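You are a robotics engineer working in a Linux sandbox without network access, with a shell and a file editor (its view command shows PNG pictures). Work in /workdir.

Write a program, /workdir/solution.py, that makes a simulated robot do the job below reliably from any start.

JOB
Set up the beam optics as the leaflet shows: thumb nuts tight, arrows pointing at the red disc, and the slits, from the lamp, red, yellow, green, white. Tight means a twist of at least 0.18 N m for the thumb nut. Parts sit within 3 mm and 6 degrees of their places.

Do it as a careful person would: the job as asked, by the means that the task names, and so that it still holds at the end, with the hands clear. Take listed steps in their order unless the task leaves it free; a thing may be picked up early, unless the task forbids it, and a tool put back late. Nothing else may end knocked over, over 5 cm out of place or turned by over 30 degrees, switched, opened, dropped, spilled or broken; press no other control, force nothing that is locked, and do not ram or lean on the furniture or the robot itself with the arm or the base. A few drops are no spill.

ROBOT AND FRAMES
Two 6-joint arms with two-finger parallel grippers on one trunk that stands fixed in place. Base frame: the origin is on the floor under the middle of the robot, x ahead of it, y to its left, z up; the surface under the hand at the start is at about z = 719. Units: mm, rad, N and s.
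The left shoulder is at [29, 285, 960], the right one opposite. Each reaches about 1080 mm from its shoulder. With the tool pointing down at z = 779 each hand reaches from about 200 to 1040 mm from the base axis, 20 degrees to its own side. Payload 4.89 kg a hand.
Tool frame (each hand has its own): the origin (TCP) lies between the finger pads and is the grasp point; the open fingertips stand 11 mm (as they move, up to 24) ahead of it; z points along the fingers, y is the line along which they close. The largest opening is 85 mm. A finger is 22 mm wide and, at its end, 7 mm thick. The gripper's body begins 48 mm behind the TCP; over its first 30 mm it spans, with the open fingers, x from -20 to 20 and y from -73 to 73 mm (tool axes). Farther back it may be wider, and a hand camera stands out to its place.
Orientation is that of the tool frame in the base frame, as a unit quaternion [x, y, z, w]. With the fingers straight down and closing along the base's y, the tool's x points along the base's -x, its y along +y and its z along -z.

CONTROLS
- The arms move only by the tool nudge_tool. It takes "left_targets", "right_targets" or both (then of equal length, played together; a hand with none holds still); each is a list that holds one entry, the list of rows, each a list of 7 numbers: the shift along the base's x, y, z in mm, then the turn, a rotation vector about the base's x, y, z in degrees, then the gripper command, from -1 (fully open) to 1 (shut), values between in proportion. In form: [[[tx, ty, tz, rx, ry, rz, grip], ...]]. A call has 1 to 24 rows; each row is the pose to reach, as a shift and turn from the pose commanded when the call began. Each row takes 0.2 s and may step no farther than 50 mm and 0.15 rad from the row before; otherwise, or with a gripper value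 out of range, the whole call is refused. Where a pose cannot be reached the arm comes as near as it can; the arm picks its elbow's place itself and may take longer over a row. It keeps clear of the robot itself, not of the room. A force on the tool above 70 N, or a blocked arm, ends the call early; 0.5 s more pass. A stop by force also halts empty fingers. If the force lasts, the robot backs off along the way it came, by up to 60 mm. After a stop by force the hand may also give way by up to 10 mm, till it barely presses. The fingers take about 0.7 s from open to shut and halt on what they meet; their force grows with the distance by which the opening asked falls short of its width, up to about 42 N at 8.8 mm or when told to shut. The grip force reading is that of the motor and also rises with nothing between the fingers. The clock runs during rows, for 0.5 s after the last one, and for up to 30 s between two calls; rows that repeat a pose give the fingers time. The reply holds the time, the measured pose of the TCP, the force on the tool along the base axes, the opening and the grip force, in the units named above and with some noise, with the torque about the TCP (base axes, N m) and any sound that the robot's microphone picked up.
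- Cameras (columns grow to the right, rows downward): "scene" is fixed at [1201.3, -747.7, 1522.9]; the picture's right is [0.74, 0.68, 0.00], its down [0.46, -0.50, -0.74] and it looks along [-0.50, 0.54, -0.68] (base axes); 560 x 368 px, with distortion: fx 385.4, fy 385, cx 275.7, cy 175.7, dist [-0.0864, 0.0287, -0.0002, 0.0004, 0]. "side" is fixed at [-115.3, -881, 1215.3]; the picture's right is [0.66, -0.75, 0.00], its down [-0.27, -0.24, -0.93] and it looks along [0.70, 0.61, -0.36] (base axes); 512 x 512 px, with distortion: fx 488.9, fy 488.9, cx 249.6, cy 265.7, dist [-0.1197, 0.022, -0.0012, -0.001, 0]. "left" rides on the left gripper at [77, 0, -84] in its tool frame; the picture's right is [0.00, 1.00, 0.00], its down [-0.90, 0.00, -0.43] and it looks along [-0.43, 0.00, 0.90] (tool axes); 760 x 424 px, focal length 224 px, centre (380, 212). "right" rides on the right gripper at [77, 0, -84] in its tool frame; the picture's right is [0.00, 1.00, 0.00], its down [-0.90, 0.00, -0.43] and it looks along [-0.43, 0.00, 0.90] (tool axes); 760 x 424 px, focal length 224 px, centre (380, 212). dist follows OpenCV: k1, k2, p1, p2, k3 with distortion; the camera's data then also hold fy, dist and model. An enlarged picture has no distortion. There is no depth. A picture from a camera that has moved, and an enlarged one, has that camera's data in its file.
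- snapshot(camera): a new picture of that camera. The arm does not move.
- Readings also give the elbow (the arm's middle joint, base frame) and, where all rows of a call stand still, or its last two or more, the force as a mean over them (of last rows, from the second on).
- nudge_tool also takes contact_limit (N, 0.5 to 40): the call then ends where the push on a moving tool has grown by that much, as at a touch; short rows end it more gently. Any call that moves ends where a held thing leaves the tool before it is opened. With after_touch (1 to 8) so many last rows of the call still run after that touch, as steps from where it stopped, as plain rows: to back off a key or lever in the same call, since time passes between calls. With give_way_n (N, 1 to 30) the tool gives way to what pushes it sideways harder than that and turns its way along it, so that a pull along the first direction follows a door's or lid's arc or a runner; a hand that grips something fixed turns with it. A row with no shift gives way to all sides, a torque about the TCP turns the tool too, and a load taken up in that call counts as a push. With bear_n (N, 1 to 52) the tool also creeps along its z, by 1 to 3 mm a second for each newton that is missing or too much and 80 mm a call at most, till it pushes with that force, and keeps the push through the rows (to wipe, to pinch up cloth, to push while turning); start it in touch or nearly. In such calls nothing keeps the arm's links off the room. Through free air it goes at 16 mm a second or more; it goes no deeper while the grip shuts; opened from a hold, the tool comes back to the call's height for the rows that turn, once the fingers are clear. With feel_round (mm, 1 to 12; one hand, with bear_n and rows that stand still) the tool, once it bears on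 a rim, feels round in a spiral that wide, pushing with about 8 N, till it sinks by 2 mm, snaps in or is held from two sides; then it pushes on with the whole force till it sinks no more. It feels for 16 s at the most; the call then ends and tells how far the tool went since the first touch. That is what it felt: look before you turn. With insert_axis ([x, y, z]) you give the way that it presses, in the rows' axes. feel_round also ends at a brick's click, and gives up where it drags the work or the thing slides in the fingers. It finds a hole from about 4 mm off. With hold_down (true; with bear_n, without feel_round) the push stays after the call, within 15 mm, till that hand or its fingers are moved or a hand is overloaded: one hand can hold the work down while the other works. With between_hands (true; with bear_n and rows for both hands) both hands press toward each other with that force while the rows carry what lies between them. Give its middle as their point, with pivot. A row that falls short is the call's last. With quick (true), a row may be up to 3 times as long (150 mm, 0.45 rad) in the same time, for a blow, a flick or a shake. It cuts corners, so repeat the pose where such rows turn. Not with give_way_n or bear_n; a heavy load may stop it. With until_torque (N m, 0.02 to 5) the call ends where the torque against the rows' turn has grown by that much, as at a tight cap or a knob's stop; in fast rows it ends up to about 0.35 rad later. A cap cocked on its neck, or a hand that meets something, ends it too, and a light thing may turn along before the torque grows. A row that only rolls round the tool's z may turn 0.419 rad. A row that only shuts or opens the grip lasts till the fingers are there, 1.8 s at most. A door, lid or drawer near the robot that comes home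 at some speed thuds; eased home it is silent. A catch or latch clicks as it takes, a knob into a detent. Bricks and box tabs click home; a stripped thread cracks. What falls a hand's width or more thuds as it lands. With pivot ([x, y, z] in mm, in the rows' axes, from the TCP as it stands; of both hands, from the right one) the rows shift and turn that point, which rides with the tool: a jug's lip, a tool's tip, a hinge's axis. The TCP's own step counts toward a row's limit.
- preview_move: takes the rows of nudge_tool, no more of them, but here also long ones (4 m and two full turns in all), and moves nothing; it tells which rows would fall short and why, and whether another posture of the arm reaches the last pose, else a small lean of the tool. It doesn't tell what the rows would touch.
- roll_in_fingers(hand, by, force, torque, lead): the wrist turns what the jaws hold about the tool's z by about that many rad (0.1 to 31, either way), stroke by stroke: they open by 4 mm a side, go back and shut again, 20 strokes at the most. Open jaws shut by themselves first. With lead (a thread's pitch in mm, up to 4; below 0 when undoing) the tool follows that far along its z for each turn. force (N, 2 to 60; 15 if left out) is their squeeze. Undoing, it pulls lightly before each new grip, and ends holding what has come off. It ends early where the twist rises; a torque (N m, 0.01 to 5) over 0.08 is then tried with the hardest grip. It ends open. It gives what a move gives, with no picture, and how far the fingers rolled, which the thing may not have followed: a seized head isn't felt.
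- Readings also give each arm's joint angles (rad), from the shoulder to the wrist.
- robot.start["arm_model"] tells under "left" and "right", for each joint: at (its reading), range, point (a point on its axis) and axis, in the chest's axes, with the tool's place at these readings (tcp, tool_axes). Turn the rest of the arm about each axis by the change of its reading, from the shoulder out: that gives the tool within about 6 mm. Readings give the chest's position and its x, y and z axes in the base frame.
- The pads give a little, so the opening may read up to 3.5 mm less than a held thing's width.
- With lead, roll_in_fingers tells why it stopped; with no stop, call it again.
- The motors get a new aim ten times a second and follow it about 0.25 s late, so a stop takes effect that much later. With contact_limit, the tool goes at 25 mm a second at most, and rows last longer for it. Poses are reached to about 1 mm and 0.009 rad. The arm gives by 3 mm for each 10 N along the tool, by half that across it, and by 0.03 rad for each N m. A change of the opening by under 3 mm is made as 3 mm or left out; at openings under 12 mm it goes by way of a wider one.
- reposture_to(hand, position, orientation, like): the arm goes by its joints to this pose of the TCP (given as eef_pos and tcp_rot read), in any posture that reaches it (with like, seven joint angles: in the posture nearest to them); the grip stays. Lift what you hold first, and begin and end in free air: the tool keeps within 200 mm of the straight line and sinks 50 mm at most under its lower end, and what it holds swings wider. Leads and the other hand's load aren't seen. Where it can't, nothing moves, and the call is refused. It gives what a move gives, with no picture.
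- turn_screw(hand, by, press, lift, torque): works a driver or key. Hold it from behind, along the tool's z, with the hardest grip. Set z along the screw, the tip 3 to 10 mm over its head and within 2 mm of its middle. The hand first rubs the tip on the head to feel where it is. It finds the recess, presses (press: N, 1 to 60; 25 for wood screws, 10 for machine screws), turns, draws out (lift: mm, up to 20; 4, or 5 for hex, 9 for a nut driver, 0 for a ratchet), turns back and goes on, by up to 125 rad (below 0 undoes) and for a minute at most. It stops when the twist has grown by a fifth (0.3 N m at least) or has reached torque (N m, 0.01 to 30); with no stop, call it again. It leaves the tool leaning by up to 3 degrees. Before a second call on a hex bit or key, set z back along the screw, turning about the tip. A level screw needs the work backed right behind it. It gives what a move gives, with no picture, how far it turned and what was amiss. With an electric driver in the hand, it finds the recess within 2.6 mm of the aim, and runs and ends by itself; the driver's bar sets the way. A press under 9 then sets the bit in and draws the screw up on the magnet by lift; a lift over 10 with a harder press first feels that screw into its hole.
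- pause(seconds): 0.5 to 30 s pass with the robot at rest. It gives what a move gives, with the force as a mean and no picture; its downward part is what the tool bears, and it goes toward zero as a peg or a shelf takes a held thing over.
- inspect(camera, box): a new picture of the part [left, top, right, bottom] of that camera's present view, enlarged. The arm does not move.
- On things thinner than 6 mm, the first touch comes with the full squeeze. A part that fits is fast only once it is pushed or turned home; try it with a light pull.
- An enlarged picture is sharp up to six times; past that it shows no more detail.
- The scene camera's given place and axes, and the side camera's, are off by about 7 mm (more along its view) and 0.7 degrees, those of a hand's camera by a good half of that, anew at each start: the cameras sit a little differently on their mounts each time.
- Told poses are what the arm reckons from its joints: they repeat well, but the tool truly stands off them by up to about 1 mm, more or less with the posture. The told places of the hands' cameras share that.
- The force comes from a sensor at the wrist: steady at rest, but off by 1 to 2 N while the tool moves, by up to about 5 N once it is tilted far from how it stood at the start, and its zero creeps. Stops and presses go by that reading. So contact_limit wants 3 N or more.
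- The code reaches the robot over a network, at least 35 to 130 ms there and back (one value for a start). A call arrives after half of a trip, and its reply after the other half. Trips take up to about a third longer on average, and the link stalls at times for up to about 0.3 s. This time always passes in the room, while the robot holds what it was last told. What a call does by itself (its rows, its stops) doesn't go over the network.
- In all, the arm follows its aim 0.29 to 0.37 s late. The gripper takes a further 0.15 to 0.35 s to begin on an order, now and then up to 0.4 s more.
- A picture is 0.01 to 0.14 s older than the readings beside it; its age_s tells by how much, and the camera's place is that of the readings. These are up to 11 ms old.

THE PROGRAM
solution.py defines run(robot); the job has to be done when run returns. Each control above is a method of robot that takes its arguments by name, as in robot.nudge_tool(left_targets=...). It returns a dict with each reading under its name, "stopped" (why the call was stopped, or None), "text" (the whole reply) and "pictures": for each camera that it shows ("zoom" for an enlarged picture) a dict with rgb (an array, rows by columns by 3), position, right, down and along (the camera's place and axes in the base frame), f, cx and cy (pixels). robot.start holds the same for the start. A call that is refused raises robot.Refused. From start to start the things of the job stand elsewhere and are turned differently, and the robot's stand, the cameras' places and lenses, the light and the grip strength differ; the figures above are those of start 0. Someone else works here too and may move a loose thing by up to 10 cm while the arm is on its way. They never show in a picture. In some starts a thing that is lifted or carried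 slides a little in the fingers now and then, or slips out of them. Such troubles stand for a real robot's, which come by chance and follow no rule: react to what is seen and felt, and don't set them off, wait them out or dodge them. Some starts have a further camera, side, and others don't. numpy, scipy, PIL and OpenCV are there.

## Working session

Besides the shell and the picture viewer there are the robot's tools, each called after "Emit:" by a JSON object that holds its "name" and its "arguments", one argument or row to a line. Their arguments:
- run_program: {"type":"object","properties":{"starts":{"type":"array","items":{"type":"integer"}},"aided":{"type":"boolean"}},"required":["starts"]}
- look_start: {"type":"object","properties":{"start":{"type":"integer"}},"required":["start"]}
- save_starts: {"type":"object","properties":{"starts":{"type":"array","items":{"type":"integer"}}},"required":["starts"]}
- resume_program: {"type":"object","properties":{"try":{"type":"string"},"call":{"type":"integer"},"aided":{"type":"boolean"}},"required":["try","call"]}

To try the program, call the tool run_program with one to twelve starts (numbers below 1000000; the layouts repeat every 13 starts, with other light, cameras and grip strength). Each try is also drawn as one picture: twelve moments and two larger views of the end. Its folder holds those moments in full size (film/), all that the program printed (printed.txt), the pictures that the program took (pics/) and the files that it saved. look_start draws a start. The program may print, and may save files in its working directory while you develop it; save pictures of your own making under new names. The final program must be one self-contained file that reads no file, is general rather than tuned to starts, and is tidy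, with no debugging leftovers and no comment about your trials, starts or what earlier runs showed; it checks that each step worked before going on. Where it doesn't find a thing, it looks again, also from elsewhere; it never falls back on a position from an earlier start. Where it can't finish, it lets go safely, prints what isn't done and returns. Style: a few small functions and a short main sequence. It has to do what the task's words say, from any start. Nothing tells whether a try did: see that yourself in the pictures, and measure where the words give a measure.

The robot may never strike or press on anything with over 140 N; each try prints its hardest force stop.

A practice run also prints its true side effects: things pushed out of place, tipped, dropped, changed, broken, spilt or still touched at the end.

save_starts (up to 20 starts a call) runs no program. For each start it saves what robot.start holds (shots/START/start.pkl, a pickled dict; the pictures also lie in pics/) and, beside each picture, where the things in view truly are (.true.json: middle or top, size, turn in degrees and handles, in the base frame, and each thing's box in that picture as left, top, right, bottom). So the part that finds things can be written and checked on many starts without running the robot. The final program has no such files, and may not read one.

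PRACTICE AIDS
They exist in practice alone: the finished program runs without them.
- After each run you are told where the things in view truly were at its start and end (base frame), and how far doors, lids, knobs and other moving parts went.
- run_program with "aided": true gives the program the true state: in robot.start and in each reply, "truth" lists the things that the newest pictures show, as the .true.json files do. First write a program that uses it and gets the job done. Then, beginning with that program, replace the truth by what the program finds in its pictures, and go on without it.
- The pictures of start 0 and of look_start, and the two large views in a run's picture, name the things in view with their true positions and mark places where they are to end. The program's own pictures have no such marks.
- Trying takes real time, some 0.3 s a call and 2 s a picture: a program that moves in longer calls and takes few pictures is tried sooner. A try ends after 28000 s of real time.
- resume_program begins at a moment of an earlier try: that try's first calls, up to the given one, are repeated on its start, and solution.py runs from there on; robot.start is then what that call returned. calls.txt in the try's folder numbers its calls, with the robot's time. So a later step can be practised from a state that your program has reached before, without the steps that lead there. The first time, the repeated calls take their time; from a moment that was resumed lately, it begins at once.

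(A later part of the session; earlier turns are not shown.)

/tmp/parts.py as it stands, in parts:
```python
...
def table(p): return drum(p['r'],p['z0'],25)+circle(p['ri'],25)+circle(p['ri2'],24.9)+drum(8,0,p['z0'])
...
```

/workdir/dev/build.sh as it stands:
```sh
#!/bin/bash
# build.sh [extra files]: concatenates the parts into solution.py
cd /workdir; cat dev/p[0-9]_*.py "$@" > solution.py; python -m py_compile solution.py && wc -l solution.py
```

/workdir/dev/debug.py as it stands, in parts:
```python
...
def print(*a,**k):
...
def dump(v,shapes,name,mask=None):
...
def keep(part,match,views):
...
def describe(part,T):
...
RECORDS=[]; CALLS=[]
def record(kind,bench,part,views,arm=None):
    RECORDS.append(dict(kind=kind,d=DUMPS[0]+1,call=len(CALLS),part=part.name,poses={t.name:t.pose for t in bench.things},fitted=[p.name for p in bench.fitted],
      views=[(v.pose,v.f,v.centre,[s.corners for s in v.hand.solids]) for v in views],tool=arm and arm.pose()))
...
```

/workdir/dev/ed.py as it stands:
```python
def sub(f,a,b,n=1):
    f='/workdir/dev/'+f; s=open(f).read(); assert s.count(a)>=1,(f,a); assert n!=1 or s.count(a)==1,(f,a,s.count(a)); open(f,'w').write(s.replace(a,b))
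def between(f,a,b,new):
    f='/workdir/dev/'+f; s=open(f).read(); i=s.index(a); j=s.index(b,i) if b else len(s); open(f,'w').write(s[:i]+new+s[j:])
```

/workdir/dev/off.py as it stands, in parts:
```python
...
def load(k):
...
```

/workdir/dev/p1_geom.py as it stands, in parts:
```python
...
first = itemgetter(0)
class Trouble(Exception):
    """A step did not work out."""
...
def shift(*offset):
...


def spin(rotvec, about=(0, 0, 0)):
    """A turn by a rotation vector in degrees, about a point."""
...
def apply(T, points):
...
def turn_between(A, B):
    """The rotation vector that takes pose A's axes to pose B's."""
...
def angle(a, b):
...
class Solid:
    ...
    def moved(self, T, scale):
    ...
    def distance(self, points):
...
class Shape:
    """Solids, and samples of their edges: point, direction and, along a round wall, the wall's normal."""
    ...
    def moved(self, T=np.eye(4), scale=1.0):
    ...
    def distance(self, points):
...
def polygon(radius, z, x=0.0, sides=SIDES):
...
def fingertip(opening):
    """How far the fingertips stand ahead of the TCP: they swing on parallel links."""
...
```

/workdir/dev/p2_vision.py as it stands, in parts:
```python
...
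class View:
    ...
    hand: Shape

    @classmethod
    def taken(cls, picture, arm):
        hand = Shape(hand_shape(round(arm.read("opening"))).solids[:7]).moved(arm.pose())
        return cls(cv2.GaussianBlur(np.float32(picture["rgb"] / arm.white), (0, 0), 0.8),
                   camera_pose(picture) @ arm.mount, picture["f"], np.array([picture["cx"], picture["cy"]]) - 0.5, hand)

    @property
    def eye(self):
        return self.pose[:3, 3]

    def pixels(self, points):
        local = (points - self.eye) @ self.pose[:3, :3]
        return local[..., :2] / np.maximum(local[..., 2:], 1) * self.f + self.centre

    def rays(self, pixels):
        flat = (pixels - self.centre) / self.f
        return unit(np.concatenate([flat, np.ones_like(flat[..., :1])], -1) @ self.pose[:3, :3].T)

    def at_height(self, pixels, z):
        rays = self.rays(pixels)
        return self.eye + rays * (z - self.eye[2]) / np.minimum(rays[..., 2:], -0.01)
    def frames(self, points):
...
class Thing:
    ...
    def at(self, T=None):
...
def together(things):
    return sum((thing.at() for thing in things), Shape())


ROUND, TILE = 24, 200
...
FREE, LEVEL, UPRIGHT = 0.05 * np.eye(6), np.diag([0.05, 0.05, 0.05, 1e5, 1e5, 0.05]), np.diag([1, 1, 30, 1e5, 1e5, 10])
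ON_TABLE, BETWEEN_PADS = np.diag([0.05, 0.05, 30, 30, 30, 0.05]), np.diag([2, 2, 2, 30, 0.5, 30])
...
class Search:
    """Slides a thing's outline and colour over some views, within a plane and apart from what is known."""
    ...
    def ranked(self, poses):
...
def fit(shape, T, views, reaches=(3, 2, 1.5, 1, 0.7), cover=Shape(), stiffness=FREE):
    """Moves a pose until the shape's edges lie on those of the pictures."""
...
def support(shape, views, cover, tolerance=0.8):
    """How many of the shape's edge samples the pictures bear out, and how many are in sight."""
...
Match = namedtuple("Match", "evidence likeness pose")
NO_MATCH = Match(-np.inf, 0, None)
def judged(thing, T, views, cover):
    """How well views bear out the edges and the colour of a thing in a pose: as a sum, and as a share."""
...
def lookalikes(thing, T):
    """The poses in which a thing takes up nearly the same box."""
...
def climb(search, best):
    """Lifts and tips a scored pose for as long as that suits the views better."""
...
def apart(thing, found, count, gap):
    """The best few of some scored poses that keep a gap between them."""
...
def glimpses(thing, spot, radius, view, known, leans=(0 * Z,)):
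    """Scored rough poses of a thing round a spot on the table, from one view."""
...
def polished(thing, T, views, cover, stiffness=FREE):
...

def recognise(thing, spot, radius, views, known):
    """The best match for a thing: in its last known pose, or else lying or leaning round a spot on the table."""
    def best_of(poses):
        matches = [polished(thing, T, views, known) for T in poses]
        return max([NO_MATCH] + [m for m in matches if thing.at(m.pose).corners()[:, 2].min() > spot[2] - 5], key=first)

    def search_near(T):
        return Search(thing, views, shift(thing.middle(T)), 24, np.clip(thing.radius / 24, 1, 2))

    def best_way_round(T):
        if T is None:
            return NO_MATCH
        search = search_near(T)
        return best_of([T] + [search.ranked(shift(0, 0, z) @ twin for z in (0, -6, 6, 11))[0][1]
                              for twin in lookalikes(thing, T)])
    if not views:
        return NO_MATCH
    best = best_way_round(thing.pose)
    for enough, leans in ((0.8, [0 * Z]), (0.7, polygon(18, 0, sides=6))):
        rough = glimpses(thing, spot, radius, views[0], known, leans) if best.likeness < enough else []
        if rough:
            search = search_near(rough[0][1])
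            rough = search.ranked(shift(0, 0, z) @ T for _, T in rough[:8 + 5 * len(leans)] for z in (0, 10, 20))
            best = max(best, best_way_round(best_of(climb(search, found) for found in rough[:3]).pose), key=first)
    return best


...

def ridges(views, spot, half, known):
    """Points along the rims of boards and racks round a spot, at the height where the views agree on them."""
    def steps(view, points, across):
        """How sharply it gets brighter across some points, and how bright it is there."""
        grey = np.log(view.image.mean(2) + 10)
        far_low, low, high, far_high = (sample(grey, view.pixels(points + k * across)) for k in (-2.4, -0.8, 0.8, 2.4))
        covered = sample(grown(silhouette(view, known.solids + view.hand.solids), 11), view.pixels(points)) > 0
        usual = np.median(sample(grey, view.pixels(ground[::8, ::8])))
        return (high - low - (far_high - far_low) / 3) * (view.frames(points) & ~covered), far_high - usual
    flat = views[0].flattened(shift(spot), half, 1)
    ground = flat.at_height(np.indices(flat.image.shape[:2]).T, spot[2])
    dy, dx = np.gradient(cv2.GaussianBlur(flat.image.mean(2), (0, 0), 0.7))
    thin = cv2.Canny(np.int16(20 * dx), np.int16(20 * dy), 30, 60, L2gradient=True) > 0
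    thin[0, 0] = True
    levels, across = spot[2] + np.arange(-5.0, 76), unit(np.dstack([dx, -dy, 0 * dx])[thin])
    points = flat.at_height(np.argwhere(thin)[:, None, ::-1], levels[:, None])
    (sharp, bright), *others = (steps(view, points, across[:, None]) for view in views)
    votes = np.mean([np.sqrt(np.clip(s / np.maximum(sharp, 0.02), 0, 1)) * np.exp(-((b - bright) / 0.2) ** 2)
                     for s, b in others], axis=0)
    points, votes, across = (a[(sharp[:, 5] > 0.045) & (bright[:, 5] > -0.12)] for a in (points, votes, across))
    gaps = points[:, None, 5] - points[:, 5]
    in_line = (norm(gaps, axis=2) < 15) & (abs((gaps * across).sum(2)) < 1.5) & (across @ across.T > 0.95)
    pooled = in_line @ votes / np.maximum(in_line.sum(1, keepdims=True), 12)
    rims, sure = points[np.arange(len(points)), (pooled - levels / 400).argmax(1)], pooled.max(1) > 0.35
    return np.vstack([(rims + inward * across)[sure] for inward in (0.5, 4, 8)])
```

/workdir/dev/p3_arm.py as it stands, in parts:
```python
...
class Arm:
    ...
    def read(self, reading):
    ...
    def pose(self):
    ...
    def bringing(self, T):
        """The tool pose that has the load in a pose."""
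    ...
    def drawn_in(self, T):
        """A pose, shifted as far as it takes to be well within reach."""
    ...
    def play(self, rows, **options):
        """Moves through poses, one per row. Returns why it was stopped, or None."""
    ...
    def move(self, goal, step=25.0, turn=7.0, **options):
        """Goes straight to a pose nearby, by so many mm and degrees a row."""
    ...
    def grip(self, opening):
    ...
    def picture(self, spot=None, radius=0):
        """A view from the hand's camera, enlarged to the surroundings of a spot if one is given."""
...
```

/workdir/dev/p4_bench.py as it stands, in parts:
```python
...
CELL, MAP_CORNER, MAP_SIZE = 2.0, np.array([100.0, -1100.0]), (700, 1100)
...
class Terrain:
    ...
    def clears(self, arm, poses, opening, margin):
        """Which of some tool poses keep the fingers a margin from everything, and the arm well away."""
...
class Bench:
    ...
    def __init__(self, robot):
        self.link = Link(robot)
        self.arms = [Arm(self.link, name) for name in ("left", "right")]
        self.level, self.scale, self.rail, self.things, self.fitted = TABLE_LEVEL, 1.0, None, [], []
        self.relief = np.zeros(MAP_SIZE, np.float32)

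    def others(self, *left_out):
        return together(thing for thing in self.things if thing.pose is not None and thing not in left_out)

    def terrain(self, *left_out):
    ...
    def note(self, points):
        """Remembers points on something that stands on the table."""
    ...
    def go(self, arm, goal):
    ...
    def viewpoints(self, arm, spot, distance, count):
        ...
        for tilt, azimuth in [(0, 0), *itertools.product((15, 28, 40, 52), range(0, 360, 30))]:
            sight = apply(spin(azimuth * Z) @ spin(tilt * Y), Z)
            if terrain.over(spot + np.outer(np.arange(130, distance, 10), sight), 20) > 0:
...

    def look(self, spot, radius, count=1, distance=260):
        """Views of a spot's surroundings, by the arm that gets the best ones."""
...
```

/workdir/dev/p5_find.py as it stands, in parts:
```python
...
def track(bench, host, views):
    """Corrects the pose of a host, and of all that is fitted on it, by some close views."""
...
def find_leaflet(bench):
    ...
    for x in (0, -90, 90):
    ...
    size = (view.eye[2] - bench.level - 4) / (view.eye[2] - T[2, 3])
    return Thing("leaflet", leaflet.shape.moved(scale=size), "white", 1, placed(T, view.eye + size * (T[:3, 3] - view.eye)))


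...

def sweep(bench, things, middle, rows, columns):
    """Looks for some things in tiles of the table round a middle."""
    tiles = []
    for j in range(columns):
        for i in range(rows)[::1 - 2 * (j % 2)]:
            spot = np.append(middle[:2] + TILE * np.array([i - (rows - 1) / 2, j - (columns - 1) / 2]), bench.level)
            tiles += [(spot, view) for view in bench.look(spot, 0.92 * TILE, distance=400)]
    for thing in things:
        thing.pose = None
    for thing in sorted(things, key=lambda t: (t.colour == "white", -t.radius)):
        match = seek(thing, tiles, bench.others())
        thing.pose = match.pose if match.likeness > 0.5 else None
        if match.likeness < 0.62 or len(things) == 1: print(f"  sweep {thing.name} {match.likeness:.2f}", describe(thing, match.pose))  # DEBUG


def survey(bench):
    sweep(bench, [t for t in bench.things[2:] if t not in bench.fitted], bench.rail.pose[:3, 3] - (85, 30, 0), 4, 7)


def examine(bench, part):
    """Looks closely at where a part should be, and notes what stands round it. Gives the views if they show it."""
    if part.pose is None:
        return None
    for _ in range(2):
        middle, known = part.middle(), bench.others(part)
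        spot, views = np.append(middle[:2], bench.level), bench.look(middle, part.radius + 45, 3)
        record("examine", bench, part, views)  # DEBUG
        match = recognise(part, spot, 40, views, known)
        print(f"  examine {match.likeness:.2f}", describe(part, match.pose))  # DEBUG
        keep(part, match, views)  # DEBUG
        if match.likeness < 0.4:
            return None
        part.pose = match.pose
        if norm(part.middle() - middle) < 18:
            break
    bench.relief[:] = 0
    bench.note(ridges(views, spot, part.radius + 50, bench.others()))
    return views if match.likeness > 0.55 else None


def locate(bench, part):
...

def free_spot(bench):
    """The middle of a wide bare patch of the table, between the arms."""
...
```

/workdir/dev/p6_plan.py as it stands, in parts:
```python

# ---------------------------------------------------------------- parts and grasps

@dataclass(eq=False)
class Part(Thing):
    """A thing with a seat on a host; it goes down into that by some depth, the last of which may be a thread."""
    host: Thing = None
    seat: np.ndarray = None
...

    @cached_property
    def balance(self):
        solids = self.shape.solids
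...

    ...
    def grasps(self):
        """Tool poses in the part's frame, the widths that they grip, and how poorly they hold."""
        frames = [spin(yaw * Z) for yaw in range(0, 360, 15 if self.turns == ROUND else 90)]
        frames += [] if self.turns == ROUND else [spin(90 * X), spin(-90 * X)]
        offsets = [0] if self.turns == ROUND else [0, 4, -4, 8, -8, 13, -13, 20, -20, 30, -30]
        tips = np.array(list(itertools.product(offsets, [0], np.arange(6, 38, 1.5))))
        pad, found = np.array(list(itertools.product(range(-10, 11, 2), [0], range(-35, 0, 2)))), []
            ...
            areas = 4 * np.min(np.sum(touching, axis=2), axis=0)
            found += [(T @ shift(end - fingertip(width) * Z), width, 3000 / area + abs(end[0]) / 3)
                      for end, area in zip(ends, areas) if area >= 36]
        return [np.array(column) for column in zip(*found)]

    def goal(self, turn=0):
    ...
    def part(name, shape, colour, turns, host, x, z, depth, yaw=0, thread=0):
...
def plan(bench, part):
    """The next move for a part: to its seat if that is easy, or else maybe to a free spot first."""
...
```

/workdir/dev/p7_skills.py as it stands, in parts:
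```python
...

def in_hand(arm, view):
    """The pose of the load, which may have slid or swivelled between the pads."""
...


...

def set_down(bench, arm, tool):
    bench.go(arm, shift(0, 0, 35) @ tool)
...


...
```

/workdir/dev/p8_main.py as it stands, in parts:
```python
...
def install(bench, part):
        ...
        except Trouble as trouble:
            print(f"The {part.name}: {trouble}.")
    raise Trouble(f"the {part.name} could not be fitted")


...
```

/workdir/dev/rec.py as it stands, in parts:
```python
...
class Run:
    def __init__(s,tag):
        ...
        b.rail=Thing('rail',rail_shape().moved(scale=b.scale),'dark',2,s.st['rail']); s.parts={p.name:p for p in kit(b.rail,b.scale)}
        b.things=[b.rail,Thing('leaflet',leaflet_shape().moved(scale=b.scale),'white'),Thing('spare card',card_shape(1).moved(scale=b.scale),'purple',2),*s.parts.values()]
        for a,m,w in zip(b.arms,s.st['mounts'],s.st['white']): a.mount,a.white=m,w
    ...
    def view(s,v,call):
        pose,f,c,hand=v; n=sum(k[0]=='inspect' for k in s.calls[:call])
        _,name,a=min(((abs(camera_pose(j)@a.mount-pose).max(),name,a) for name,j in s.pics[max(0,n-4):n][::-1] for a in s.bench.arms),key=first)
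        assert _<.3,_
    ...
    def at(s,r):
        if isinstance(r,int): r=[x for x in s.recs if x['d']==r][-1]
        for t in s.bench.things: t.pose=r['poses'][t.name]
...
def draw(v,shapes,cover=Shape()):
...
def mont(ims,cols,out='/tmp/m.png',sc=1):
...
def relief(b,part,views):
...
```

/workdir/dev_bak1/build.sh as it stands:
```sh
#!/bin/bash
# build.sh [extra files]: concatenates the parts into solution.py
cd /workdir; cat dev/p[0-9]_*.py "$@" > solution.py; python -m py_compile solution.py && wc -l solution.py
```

```bash
cd /workdir; rm -rf dev_bak2; cp -r dev dev_bak2; cat > /tmp/e.py <<'E'
exec(open('/workdir/dev/ed.py').read())
between('p2_vision.py','def recognise(','def ridges(','''def perches(thing, known):
    """Heights over the table at which to look for a thing, each with the known things to leave aside there."""
    alike = together(other for other in known if other.colour in (thing.colour, "printed"))
    return [(0, together(known)), (30, alike), (60, alike)]


def recognise(thing, spot, radius, views, known, guesses=()):
    """The best match for a thing: near a guessed pose, or else lying or leaning round a spot on the table."""
    def possible(match):
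        corners = thing.at(match.pose).corners()
        return corners[:, 2].min() > spot[2] - 5 and cover.distance(corners).max() > 4

    def best_of(poses):
        return max([NO_MATCH, *filter(possible, (polished(thing, T, views, cover) for T in poses))], key=first)

    def search_near(T):
        return Search(thing, views, shift(thing.middle(T)), 24, np.clip(thing.radius / 24, 1, 2))

    def best_way_round(T):
        if T is None:
            return NO_MATCH
        search = search_near(T)
        return best_of([T] + [search.ranked(shift(0, 0, z) @ twin for z in (0, -6, 6, 11))[0][1]
                              for twin in lookalikes(thing, T)])
    if not views:
        return NO_MATCH
    cover = together(known)
    best = max([NO_MATCH, *map(best_way_round, guesses)], key=first)
    for lean, (lift, aside) in itertools.product((0, 18, 40), perches(thing, known)):
        if best.likeness > (0.7 if lean or lift else 0.8):
            break
        leans = polygon(lean, 0, sides=6 if lean else 1)
        borne = not lift or cover.distance(spot + lift * Z) < radius + thing.radius
        rough = glimpses(thing, spot + lift * Z, radius, views[0], aside, leans) if borne else []
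        if rough:
            search = search_near(rough[0][1])
            rough = search.ranked(shift(0, 0, z) @ T for _, T in rough[:8 + 5 * len(leans)] for z in (0, 10, 20))
            best = max(best, best_way_round(best_of(climb(search, found) for found in rough[:3]).pose), key=first)
    return best


def sightings(thing, tiles, known):
    """Matches for a thing in views of tiles of the table, the most promising first."""
    cover = together(known)
    for lift, aside in perches(thing, known):
        found = []
        for spot, view in tiles:
            for score, T in apart(thing, glimpses(thing, spot + lift * Z, 0.6 * TILE, view, aside), 4, 3):
                T = fit(thing.shape, T, [view], (3, 2, 1), cover, 3 * FREE)
                if not lift or cover.distance(thing.middle(T)) < thing.radius:
                    found.append((score + judged(thing, T, [view], cover).likeness, T))
        for _, T in apart(thing, found, 2 if lift else 4, thing.radius):
            spot, corners = np.append(thing.middle(T)[:2], tiles[0][0][2]), thing.at(T).corners()
            views = [view for _, view in tiles if view.frames(corners).mean() > 0.7]
            views.sort(key=lambda view: angle(view.eye - spot, Z) - 100 * view.frames(corners).mean())
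            yield recognise(thing, spot, 0.6 * thing.radius, views[:3], known)


def seek(thing, tiles, known):
    """The likely poses of a thing in views of tiles of the table, the best first."""
    found = []
    for match in sightings(thing, tiles, known):
        found += [(match.likeness, match.pose)] * bool(match.likeness > 0.4)
        if match.likeness > 0.7:
            break
    if max([0] + [f[0] for f in found]) < 0.65 or len(tiles) < 9: print(f"  sweep {thing.name}", [f"{s:.2f} {describe(thing, T)}" for s, T in found])  # DEBUG
    return [T for _, T in apart(thing, found, 3, thing.radius)]


''')
sub('p2_vision.py','''    return sum((thing.at() for thing in things), Shape())''','''    return sum((thing.at() for thing in things), Shape())''')
sub('p4_bench.py','''    def others(self, *left_out):
        return together(thing for thing in self.things if thing.pose is not None and thing not in left_out)
''','''    def known(self, *left_out):
        return [thing for thing in self.things if thing.pose is not None and thing not in left_out]

    def others(self, *left_out):
        return together(self.known(*left_out))
''')
sub('p4_bench.py','''        self.relief = np.zeros(MAP_SIZE, np.float32)
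''','''        self.relief, self.setbacks = np.zeros(MAP_SIZE, np.float32), 0
''')
sub('p4_bench.py','''            sight = apply(spin(azimuth * Z) @ spin(tilt * Y), Z)''','''            sight = apply(spin((azimuth + 130 * self.setbacks) * Z) @ spin(tilt * Y), Z)''')
sub('p5_find.py','''leaflet.shape.moved(scale=size), "white", 1''','''leaflet.shape.moved(scale=size), "printed", 1''')
between('p5_find.py','def sweep(','def free_spot(','''def sweep(bench, things, middle, rows, columns):
    """Looks for some things in tiles of the table round a middle. Gives the likely poses of each."""
    tiles, found, middle = [], {}, middle[:2] + 45 * np.sin(bench.setbacks * np.array([1, 2]))
    for j in range(columns):
        for i in range(rows)[::1 - 2 * (j % 2)]:
            spot = np.append(middle + TILE * np.array([i - (rows - 1) / 2, j - (columns - 1) / 2]), bench.level)
            tiles += [(spot, view) for view in bench.look(spot, 0.92 * TILE, distance=400)]
    record("sweep", bench, things[-1], [v for _, v in tiles], None, [s for s, _ in tiles])  # DEBUG
    for thing in things:
        thing.pose = None
    for thing in sorted(things, key=lambda t: (t.colour == "white", -t.radius)):
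        found[thing] = seek(thing, tiles, bench.known())
        thing.pose = next(iter(found[thing]), None)
    return found


def survey(bench):
    loose = [thing for thing in bench.things[2:] if thing not in bench.fitted]
    return sweep(bench, loose, bench.rail.pose[:3, 3] - (85, 30, 0), 4, 7)


def examine(bench, part):
    """Looks closely at where a part should be, and notes what stands round it. Gives the views if they show it."""
    for _ in range(2):
        middle = part.middle()
        spot, views = np.append(middle[:2], bench.level), bench.look(middle, part.radius + 45, 3)
        record("examine", bench, part, views)  # DEBUG
        guesses = [T for T in (part.pose, part.goal()) if norm((part.middle(T) - middle)[:2]) < 30]
        match = recognise(part, spot, 40, views, bench.known(part), guesses)
        print(f"  examine {match.likeness:.2f}", describe(part, match.pose))  # DEBUG
        keep(part, match, views)  # DEBUG
        if match.likeness < 0.4:
            return None
        part.pose = match.pose
        if norm(part.middle() - middle) < 18:
            break
    bench.relief[:] = 0
    bench.note(ridges(views, spot, part.radius + 50, bench.others()))
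    return views if match.likeness > 0.62 else None


def whereabouts(bench, part):
    """Where a part may be: where it was last, round there, in its seat, or anywhere on the table."""
    if part.pose is not None:
        last = part.middle()
        yield part.pose
        yield from sweep(bench, [part], last, 2, 2)[part]
    yield part.goal()
    yield from survey(bench)[part]


def locate(bench, part):
    """Finds a part, and gives close views of it."""
    for part.pose in whereabouts(bench, part):
        views = examine(bench, part)
        if views:
            return views
    part.pose = None
    raise Trouble("it was not found")


''')
sub('p8_main.py','''            print(f"The {part.name}: {trouble}.")
''','''            print(f"The {part.name}: {trouble}.")
            bench.setbacks += 1
''')
sub('debug.py','def record(kind,bench,part,views,arm=None):\n    RECORDS.append(dict(kind=kind,','def record(kind,bench,part,views,arm=None,spots=None):\n    RECORDS.append(dict(kind=kind,spots=spots,')
sub('rec.py',"s.pics[max(0,n-4):n][::-1]","s.pics[max(0,n-30):n][::-1]")
sub('rec.py',"moved(scale=b.scale),'white')","moved(scale=b.scale),'printed')")
sub('rec.py',"if x['d']==r][-1]","if x['d']==r and x['kind']!='sweep'][-1]")
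E
python /tmp/e.py; cat > /tmp/t.py <<'E'
exec(open('/workdir/dev/rec.py').read())
ims=[]
for tag,d in (('018_start55',40),('018_start62',47)):
    R=Run(tag); b,p,views=R.at(d); m=p.middle(); spot=np.append(m[:2],b.level); t=time.time()
    g=[T for T in (p.pose,p.goal()) if norm((p.middle(T)-m)[:2])<30]
    M=recognise(p,spot,40,views,b.known(p),g); print(tag,M.likeness,p.middle(M.pose),angle(M.pose[:3,2],Z),time.time()-t)
    ims+=[draw(v,[p.at(M.pose)],b.others(p))[:,168:592] for v in views]
mont(ims,3,sc=.8)
E
python /tmp/t.py
```

```text
018_start55 0.8266129032258065 [ 847.92 -249.83  783.9 ] 1.4419342248734592 0.48374152183532715
018_start62 0.7910798122065728 [897.61   8.96 773.49] 38.71682377394648 10.079004049301147
```

View /tmp/m.png

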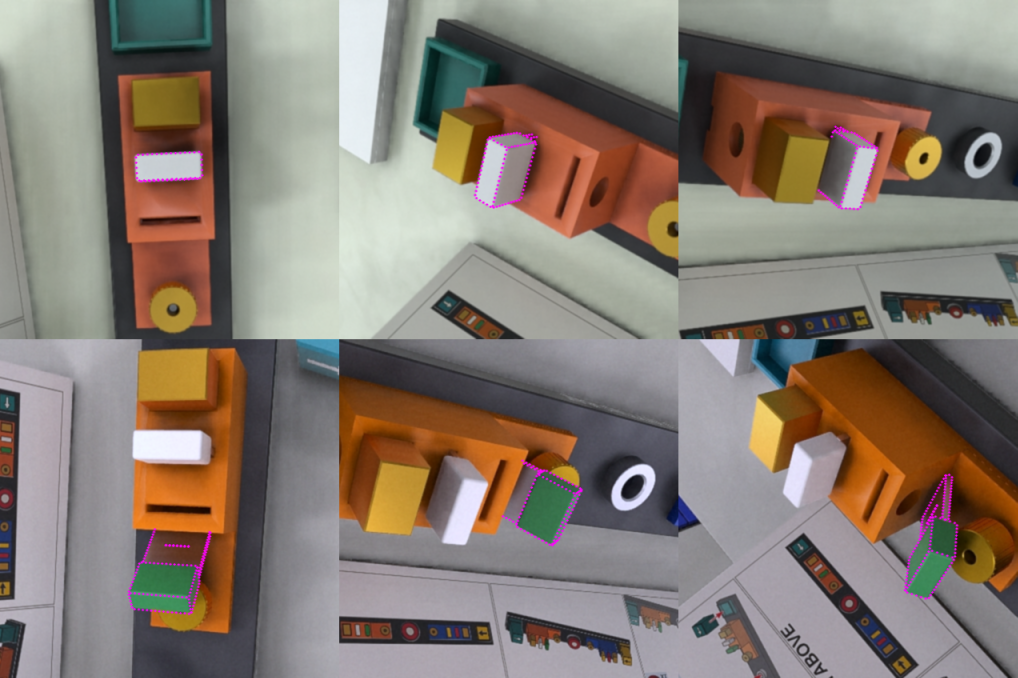

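```bash
cd /workdir; cat > /tmp/e.py <<'E'
exec(open('/workdir/dev/ed.py').read())
sub('p6_plan.py','''        offsets = [0] if self.turns == ROUND else [0, 4, -4, 8, -8, 13, -13, 20, -20, 30, -30]
''','''        offsets = [0, 6, -6] if self.turns == ROUND else [0, 4, -4, 8, -8, 13, -13, 20, -20, 30, -30]
''')
sub('p6_plan.py','''            found += [(T @ shift(end - fingertip(width) * Z), width, 3000 / area + abs(end[0]) / 3)
''','''            end_on = 2 * max(0, 30 - angle(T[:3, :3] @ TOWARD_CAMERA, Z))
            found += [(T @ shift(end - fingertip(width) * Z), width, 3000 / area + abs(end[0]) / 3 + end_on)
''')
sub('p6_plan.py','''        """Tool poses in the part's frame, the widths that they grip, and how poorly they hold."""''','''        """Tool poses in the part's frame, the widths that they grip, and how poorly they hold and show it."""''')
sub('p6_plan.py','''# ---------------------------------------------------------------- parts and grasps

''','''# ---------------------------------------------------------------- parts and grasps

GAP, TOWARD_CAMERA = 5, np.array([0.6, 0, -0.8])


''')
sub('p6_plan.py','''GAP = 5
''','')
sub('p6_plan.py','''    @cached_property
    def balance(self):''','''    @property
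    def entry(self):
        """The height over its seat below which the seat holds it upright."""
        return max(self.thread + 4.2, self.depth - 7)

    @cached_property
    def balance(self):''')
between('p7_skills.py','def in_hand(','def set_down(','''def check_load(bench, arm):
    """Looks where the load and its host are; the load may have slid or swivelled between the pads."""
    part, tool, cover, matches = arm.load, arm.pose(), bench.others(arm.load), []
    view, axes = arm.picture(part.middle() - 15 * Z, part.radius + 25), np.kron(np.eye(2), tool[:3, :3])
    record("align", bench, part, [view], arm)  # DEBUG
    pinch = apply(tool, (fingertip(arm.read("opening")) - 6) * Z)
    for drop, swivel in itertools.product((0, 5, 10, -5), sorted(range(-42, 43, 7), key=abs)):
        slid = shift(0, 0, -drop) @ spin(swivel * tool[:3, 1], pinch) @ part.pose
        T = fit(part.shape, slid, [view], (3, 3, 2, 2, 1.5, 1, 0.7), cover, axes @ BETWEEN_PADS @ axes.T)
        found, count = support(part.at(T), [view], cover)
        matches.append(Match(found - (0.5 if drop or swivel else 0.4) * count, found / (count + 20), T))
    best = max(matches, key=first)
    print(f"  in hand {best.likeness:.2f}{'' if best is matches[0] else ' SLID'}", (best.pose - part.pose)[:3, 3].round(1), turn_between(part.pose, best.pose).round(1), end=" ")  # DEBUG
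    dump(view, [part.at(best.pose), part.host.at()], part.name)  # DEBUG
    if best.likeness < 0.3:
        raise Trouble("it was not seen in the fingers")
    part.pose = best.pose
    track(bench, part.host, [view])
    print("host", HOST)  # DEBUG


def align(bench, arm, seat):
    """Holds the load just over a seat on its host, going by pictures that show them both."""
    part = arm.load
    for _ in range(3):
        start = arm.pose()
        check_load(bench, arm)
        inside, over = (arm.bringing(shift(0, 0, z) @ part.host.pose @ seat) for z in (part.entry + 1, part.depth + 5))
        if not bench.terrain(part).clears(arm, inside[None], arm.read("opening"), 0):
            raise Trouble("it has turned too far in the fingers")
        arm.move(over, 6)
        if norm((arm.pose() - start)[:3, 3]) < 1.5:
            break


def insert(bench, arm, goal):
    """Lowers the load into its seat, and feels round for the way in if it lands on the rim."""
    def height():
        return (part.pose - part.goal())[2, 3]
    part, seat = arm.load, inv(arm.load.host.pose) @ goal
    bench.go(arm, arm.bringing(shift(0, 0, part.depth + 20) @ goal))
    for _ in range(3):
        align(bench, arm, seat)
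        arm.move(arm.bringing(shift(0, 0, -6) @ part.host.pose @ seat), 1.8, contact_limit=6)
        print("  down", (part.pose - part.goal())[:3, 3].round(1))  # DEBUG
        if height() > part.entry - 1:
            arm.play([arm.pose()] * 3, bear_n=9, feel_round=4, insert_axis=[0, 0, -1])
            print("  FEEL", (part.pose - part.goal())[:3, 3].round(1))  # DEBUG
        back = shift(0, 0, part.depth + 20 - height()) @ arm.pose()
        if height() < part.entry:
            check_load(bench, arm)
            if angle(part.pose[:3, 2], Z) < 12:
                return
        arm.move(back, 5)
    raise Trouble("it did not go in")


''')
E
python /tmp/e.py; cat > /tmp/t.py <<'E'
exec(open('/workdir/dev/rec.py').read())
import resource
def free_spot(b): return np.array([560,0,b.level])
for tag in ('018_start61','018_start53','018_start59'):
    R=Run(tag); r=[x for x in R.recs if x['part']=='red disc' and x['kind']=='examine'][0]; b,p,views=R.at(r); m=p.middle(); spot=np.append(m[:2],b.level); t=time.time()
    p.pose=recognise(p,spot,40,views,b.known(p),[p.pose]).pose; relief(b,p,views); n=len(p.grasps[0]); print(n,time.time()-t)
    mv=plan(b,p); print(tag,p.middle(),mv.cost,mv.arm.name,mv.final,angle((p.pose@mv.grasp)[:3,2],-Z),angle((mv.goal@mv.grasp)[:3,2],-Z),apply(mv.grasp,fingertip(mv.width)*Z),time.time()-t,resource.getrusage(0).ru_maxrss)
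E
python /tmp/t.py
```

```text
25968 4.3707969188690186
018_start61 [1058.    408.22  726.78] 154.05047339403717 left True 28.977187052934728 30.000345195998833 [ 3.53 -0.95  9.67] 5.711425542831421 187764
25936 3.0478997230529785
018_start53 [971.63 514.44 727.14] 153.1475133792948 left True 7.848909418287905 29.99965990193635 [ 3.39 -0.91  9.99] 4.58665657043457 202092
26160 2.7272403240203857
018_start59 [866.61 468.73 725.97] 63.48218328359951 left True 15.403100805523724 0.00037428675433245613 [-0.    0.    3.67] 4.600611686706543 212368
```

```bash
cd /workdir; cat > dev/droptest.py <<'E'

DROPPED=set(); _insert=insert; _install=install; _seated=seated; RNG=[]
def insert(bench,arm,goal):
    part=arm.load
    if not RNG: RNG.append(np.random.default_rng(int(abs(bench.rail.pose[0,3])*1000)))
    r=RNG[0]
    if part not in DROPPED:
        DROPPED.add(part)
        if r.random()<(0.35 if 'housing'==part.name.split()[1] else 0.7):
            off=np.array([r.uniform(-30,8),r.uniform(-35,35),part.depth+r.uniform(35,60)])
            bench.go(arm,arm.drawn_in(arm.bringing(shift(off)@goal))); arm.load=None; arm.grip(arm.asked+22)
            print('  DROP',off.round()); raise Trouble('test drop')
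    _insert(bench,arm,goal)
def tighten(bench,nut): pass
def seated(bench,part,views,height): return _seated(bench,part,views,part.thread)
_locate=locate; MISSES=[0]
class Skip(Exception): pass
def locate(bench,part):
    if bench.setbacks-MISSES[0]>=4: raise Skip()
    try: return _locate(bench,part)
    except Trouble:
        MISSES[0]-=1; raise
def install(bench,part):
    MISSES[0]=bench.setbacks
    if part.host is not bench.rail and part.host not in bench.fitted: return
    try: _install(bench,part)
    except (Skip,Trouble): print('The',part.name,'SKIPPED')
_print=print
def print(*a,**k):
    if 'test drop' not in str(a[0]): _print(*a,**k)
E
dev/build.sh dev/debug.py dev/droptest.py
```

```text
1565 solution.py
```

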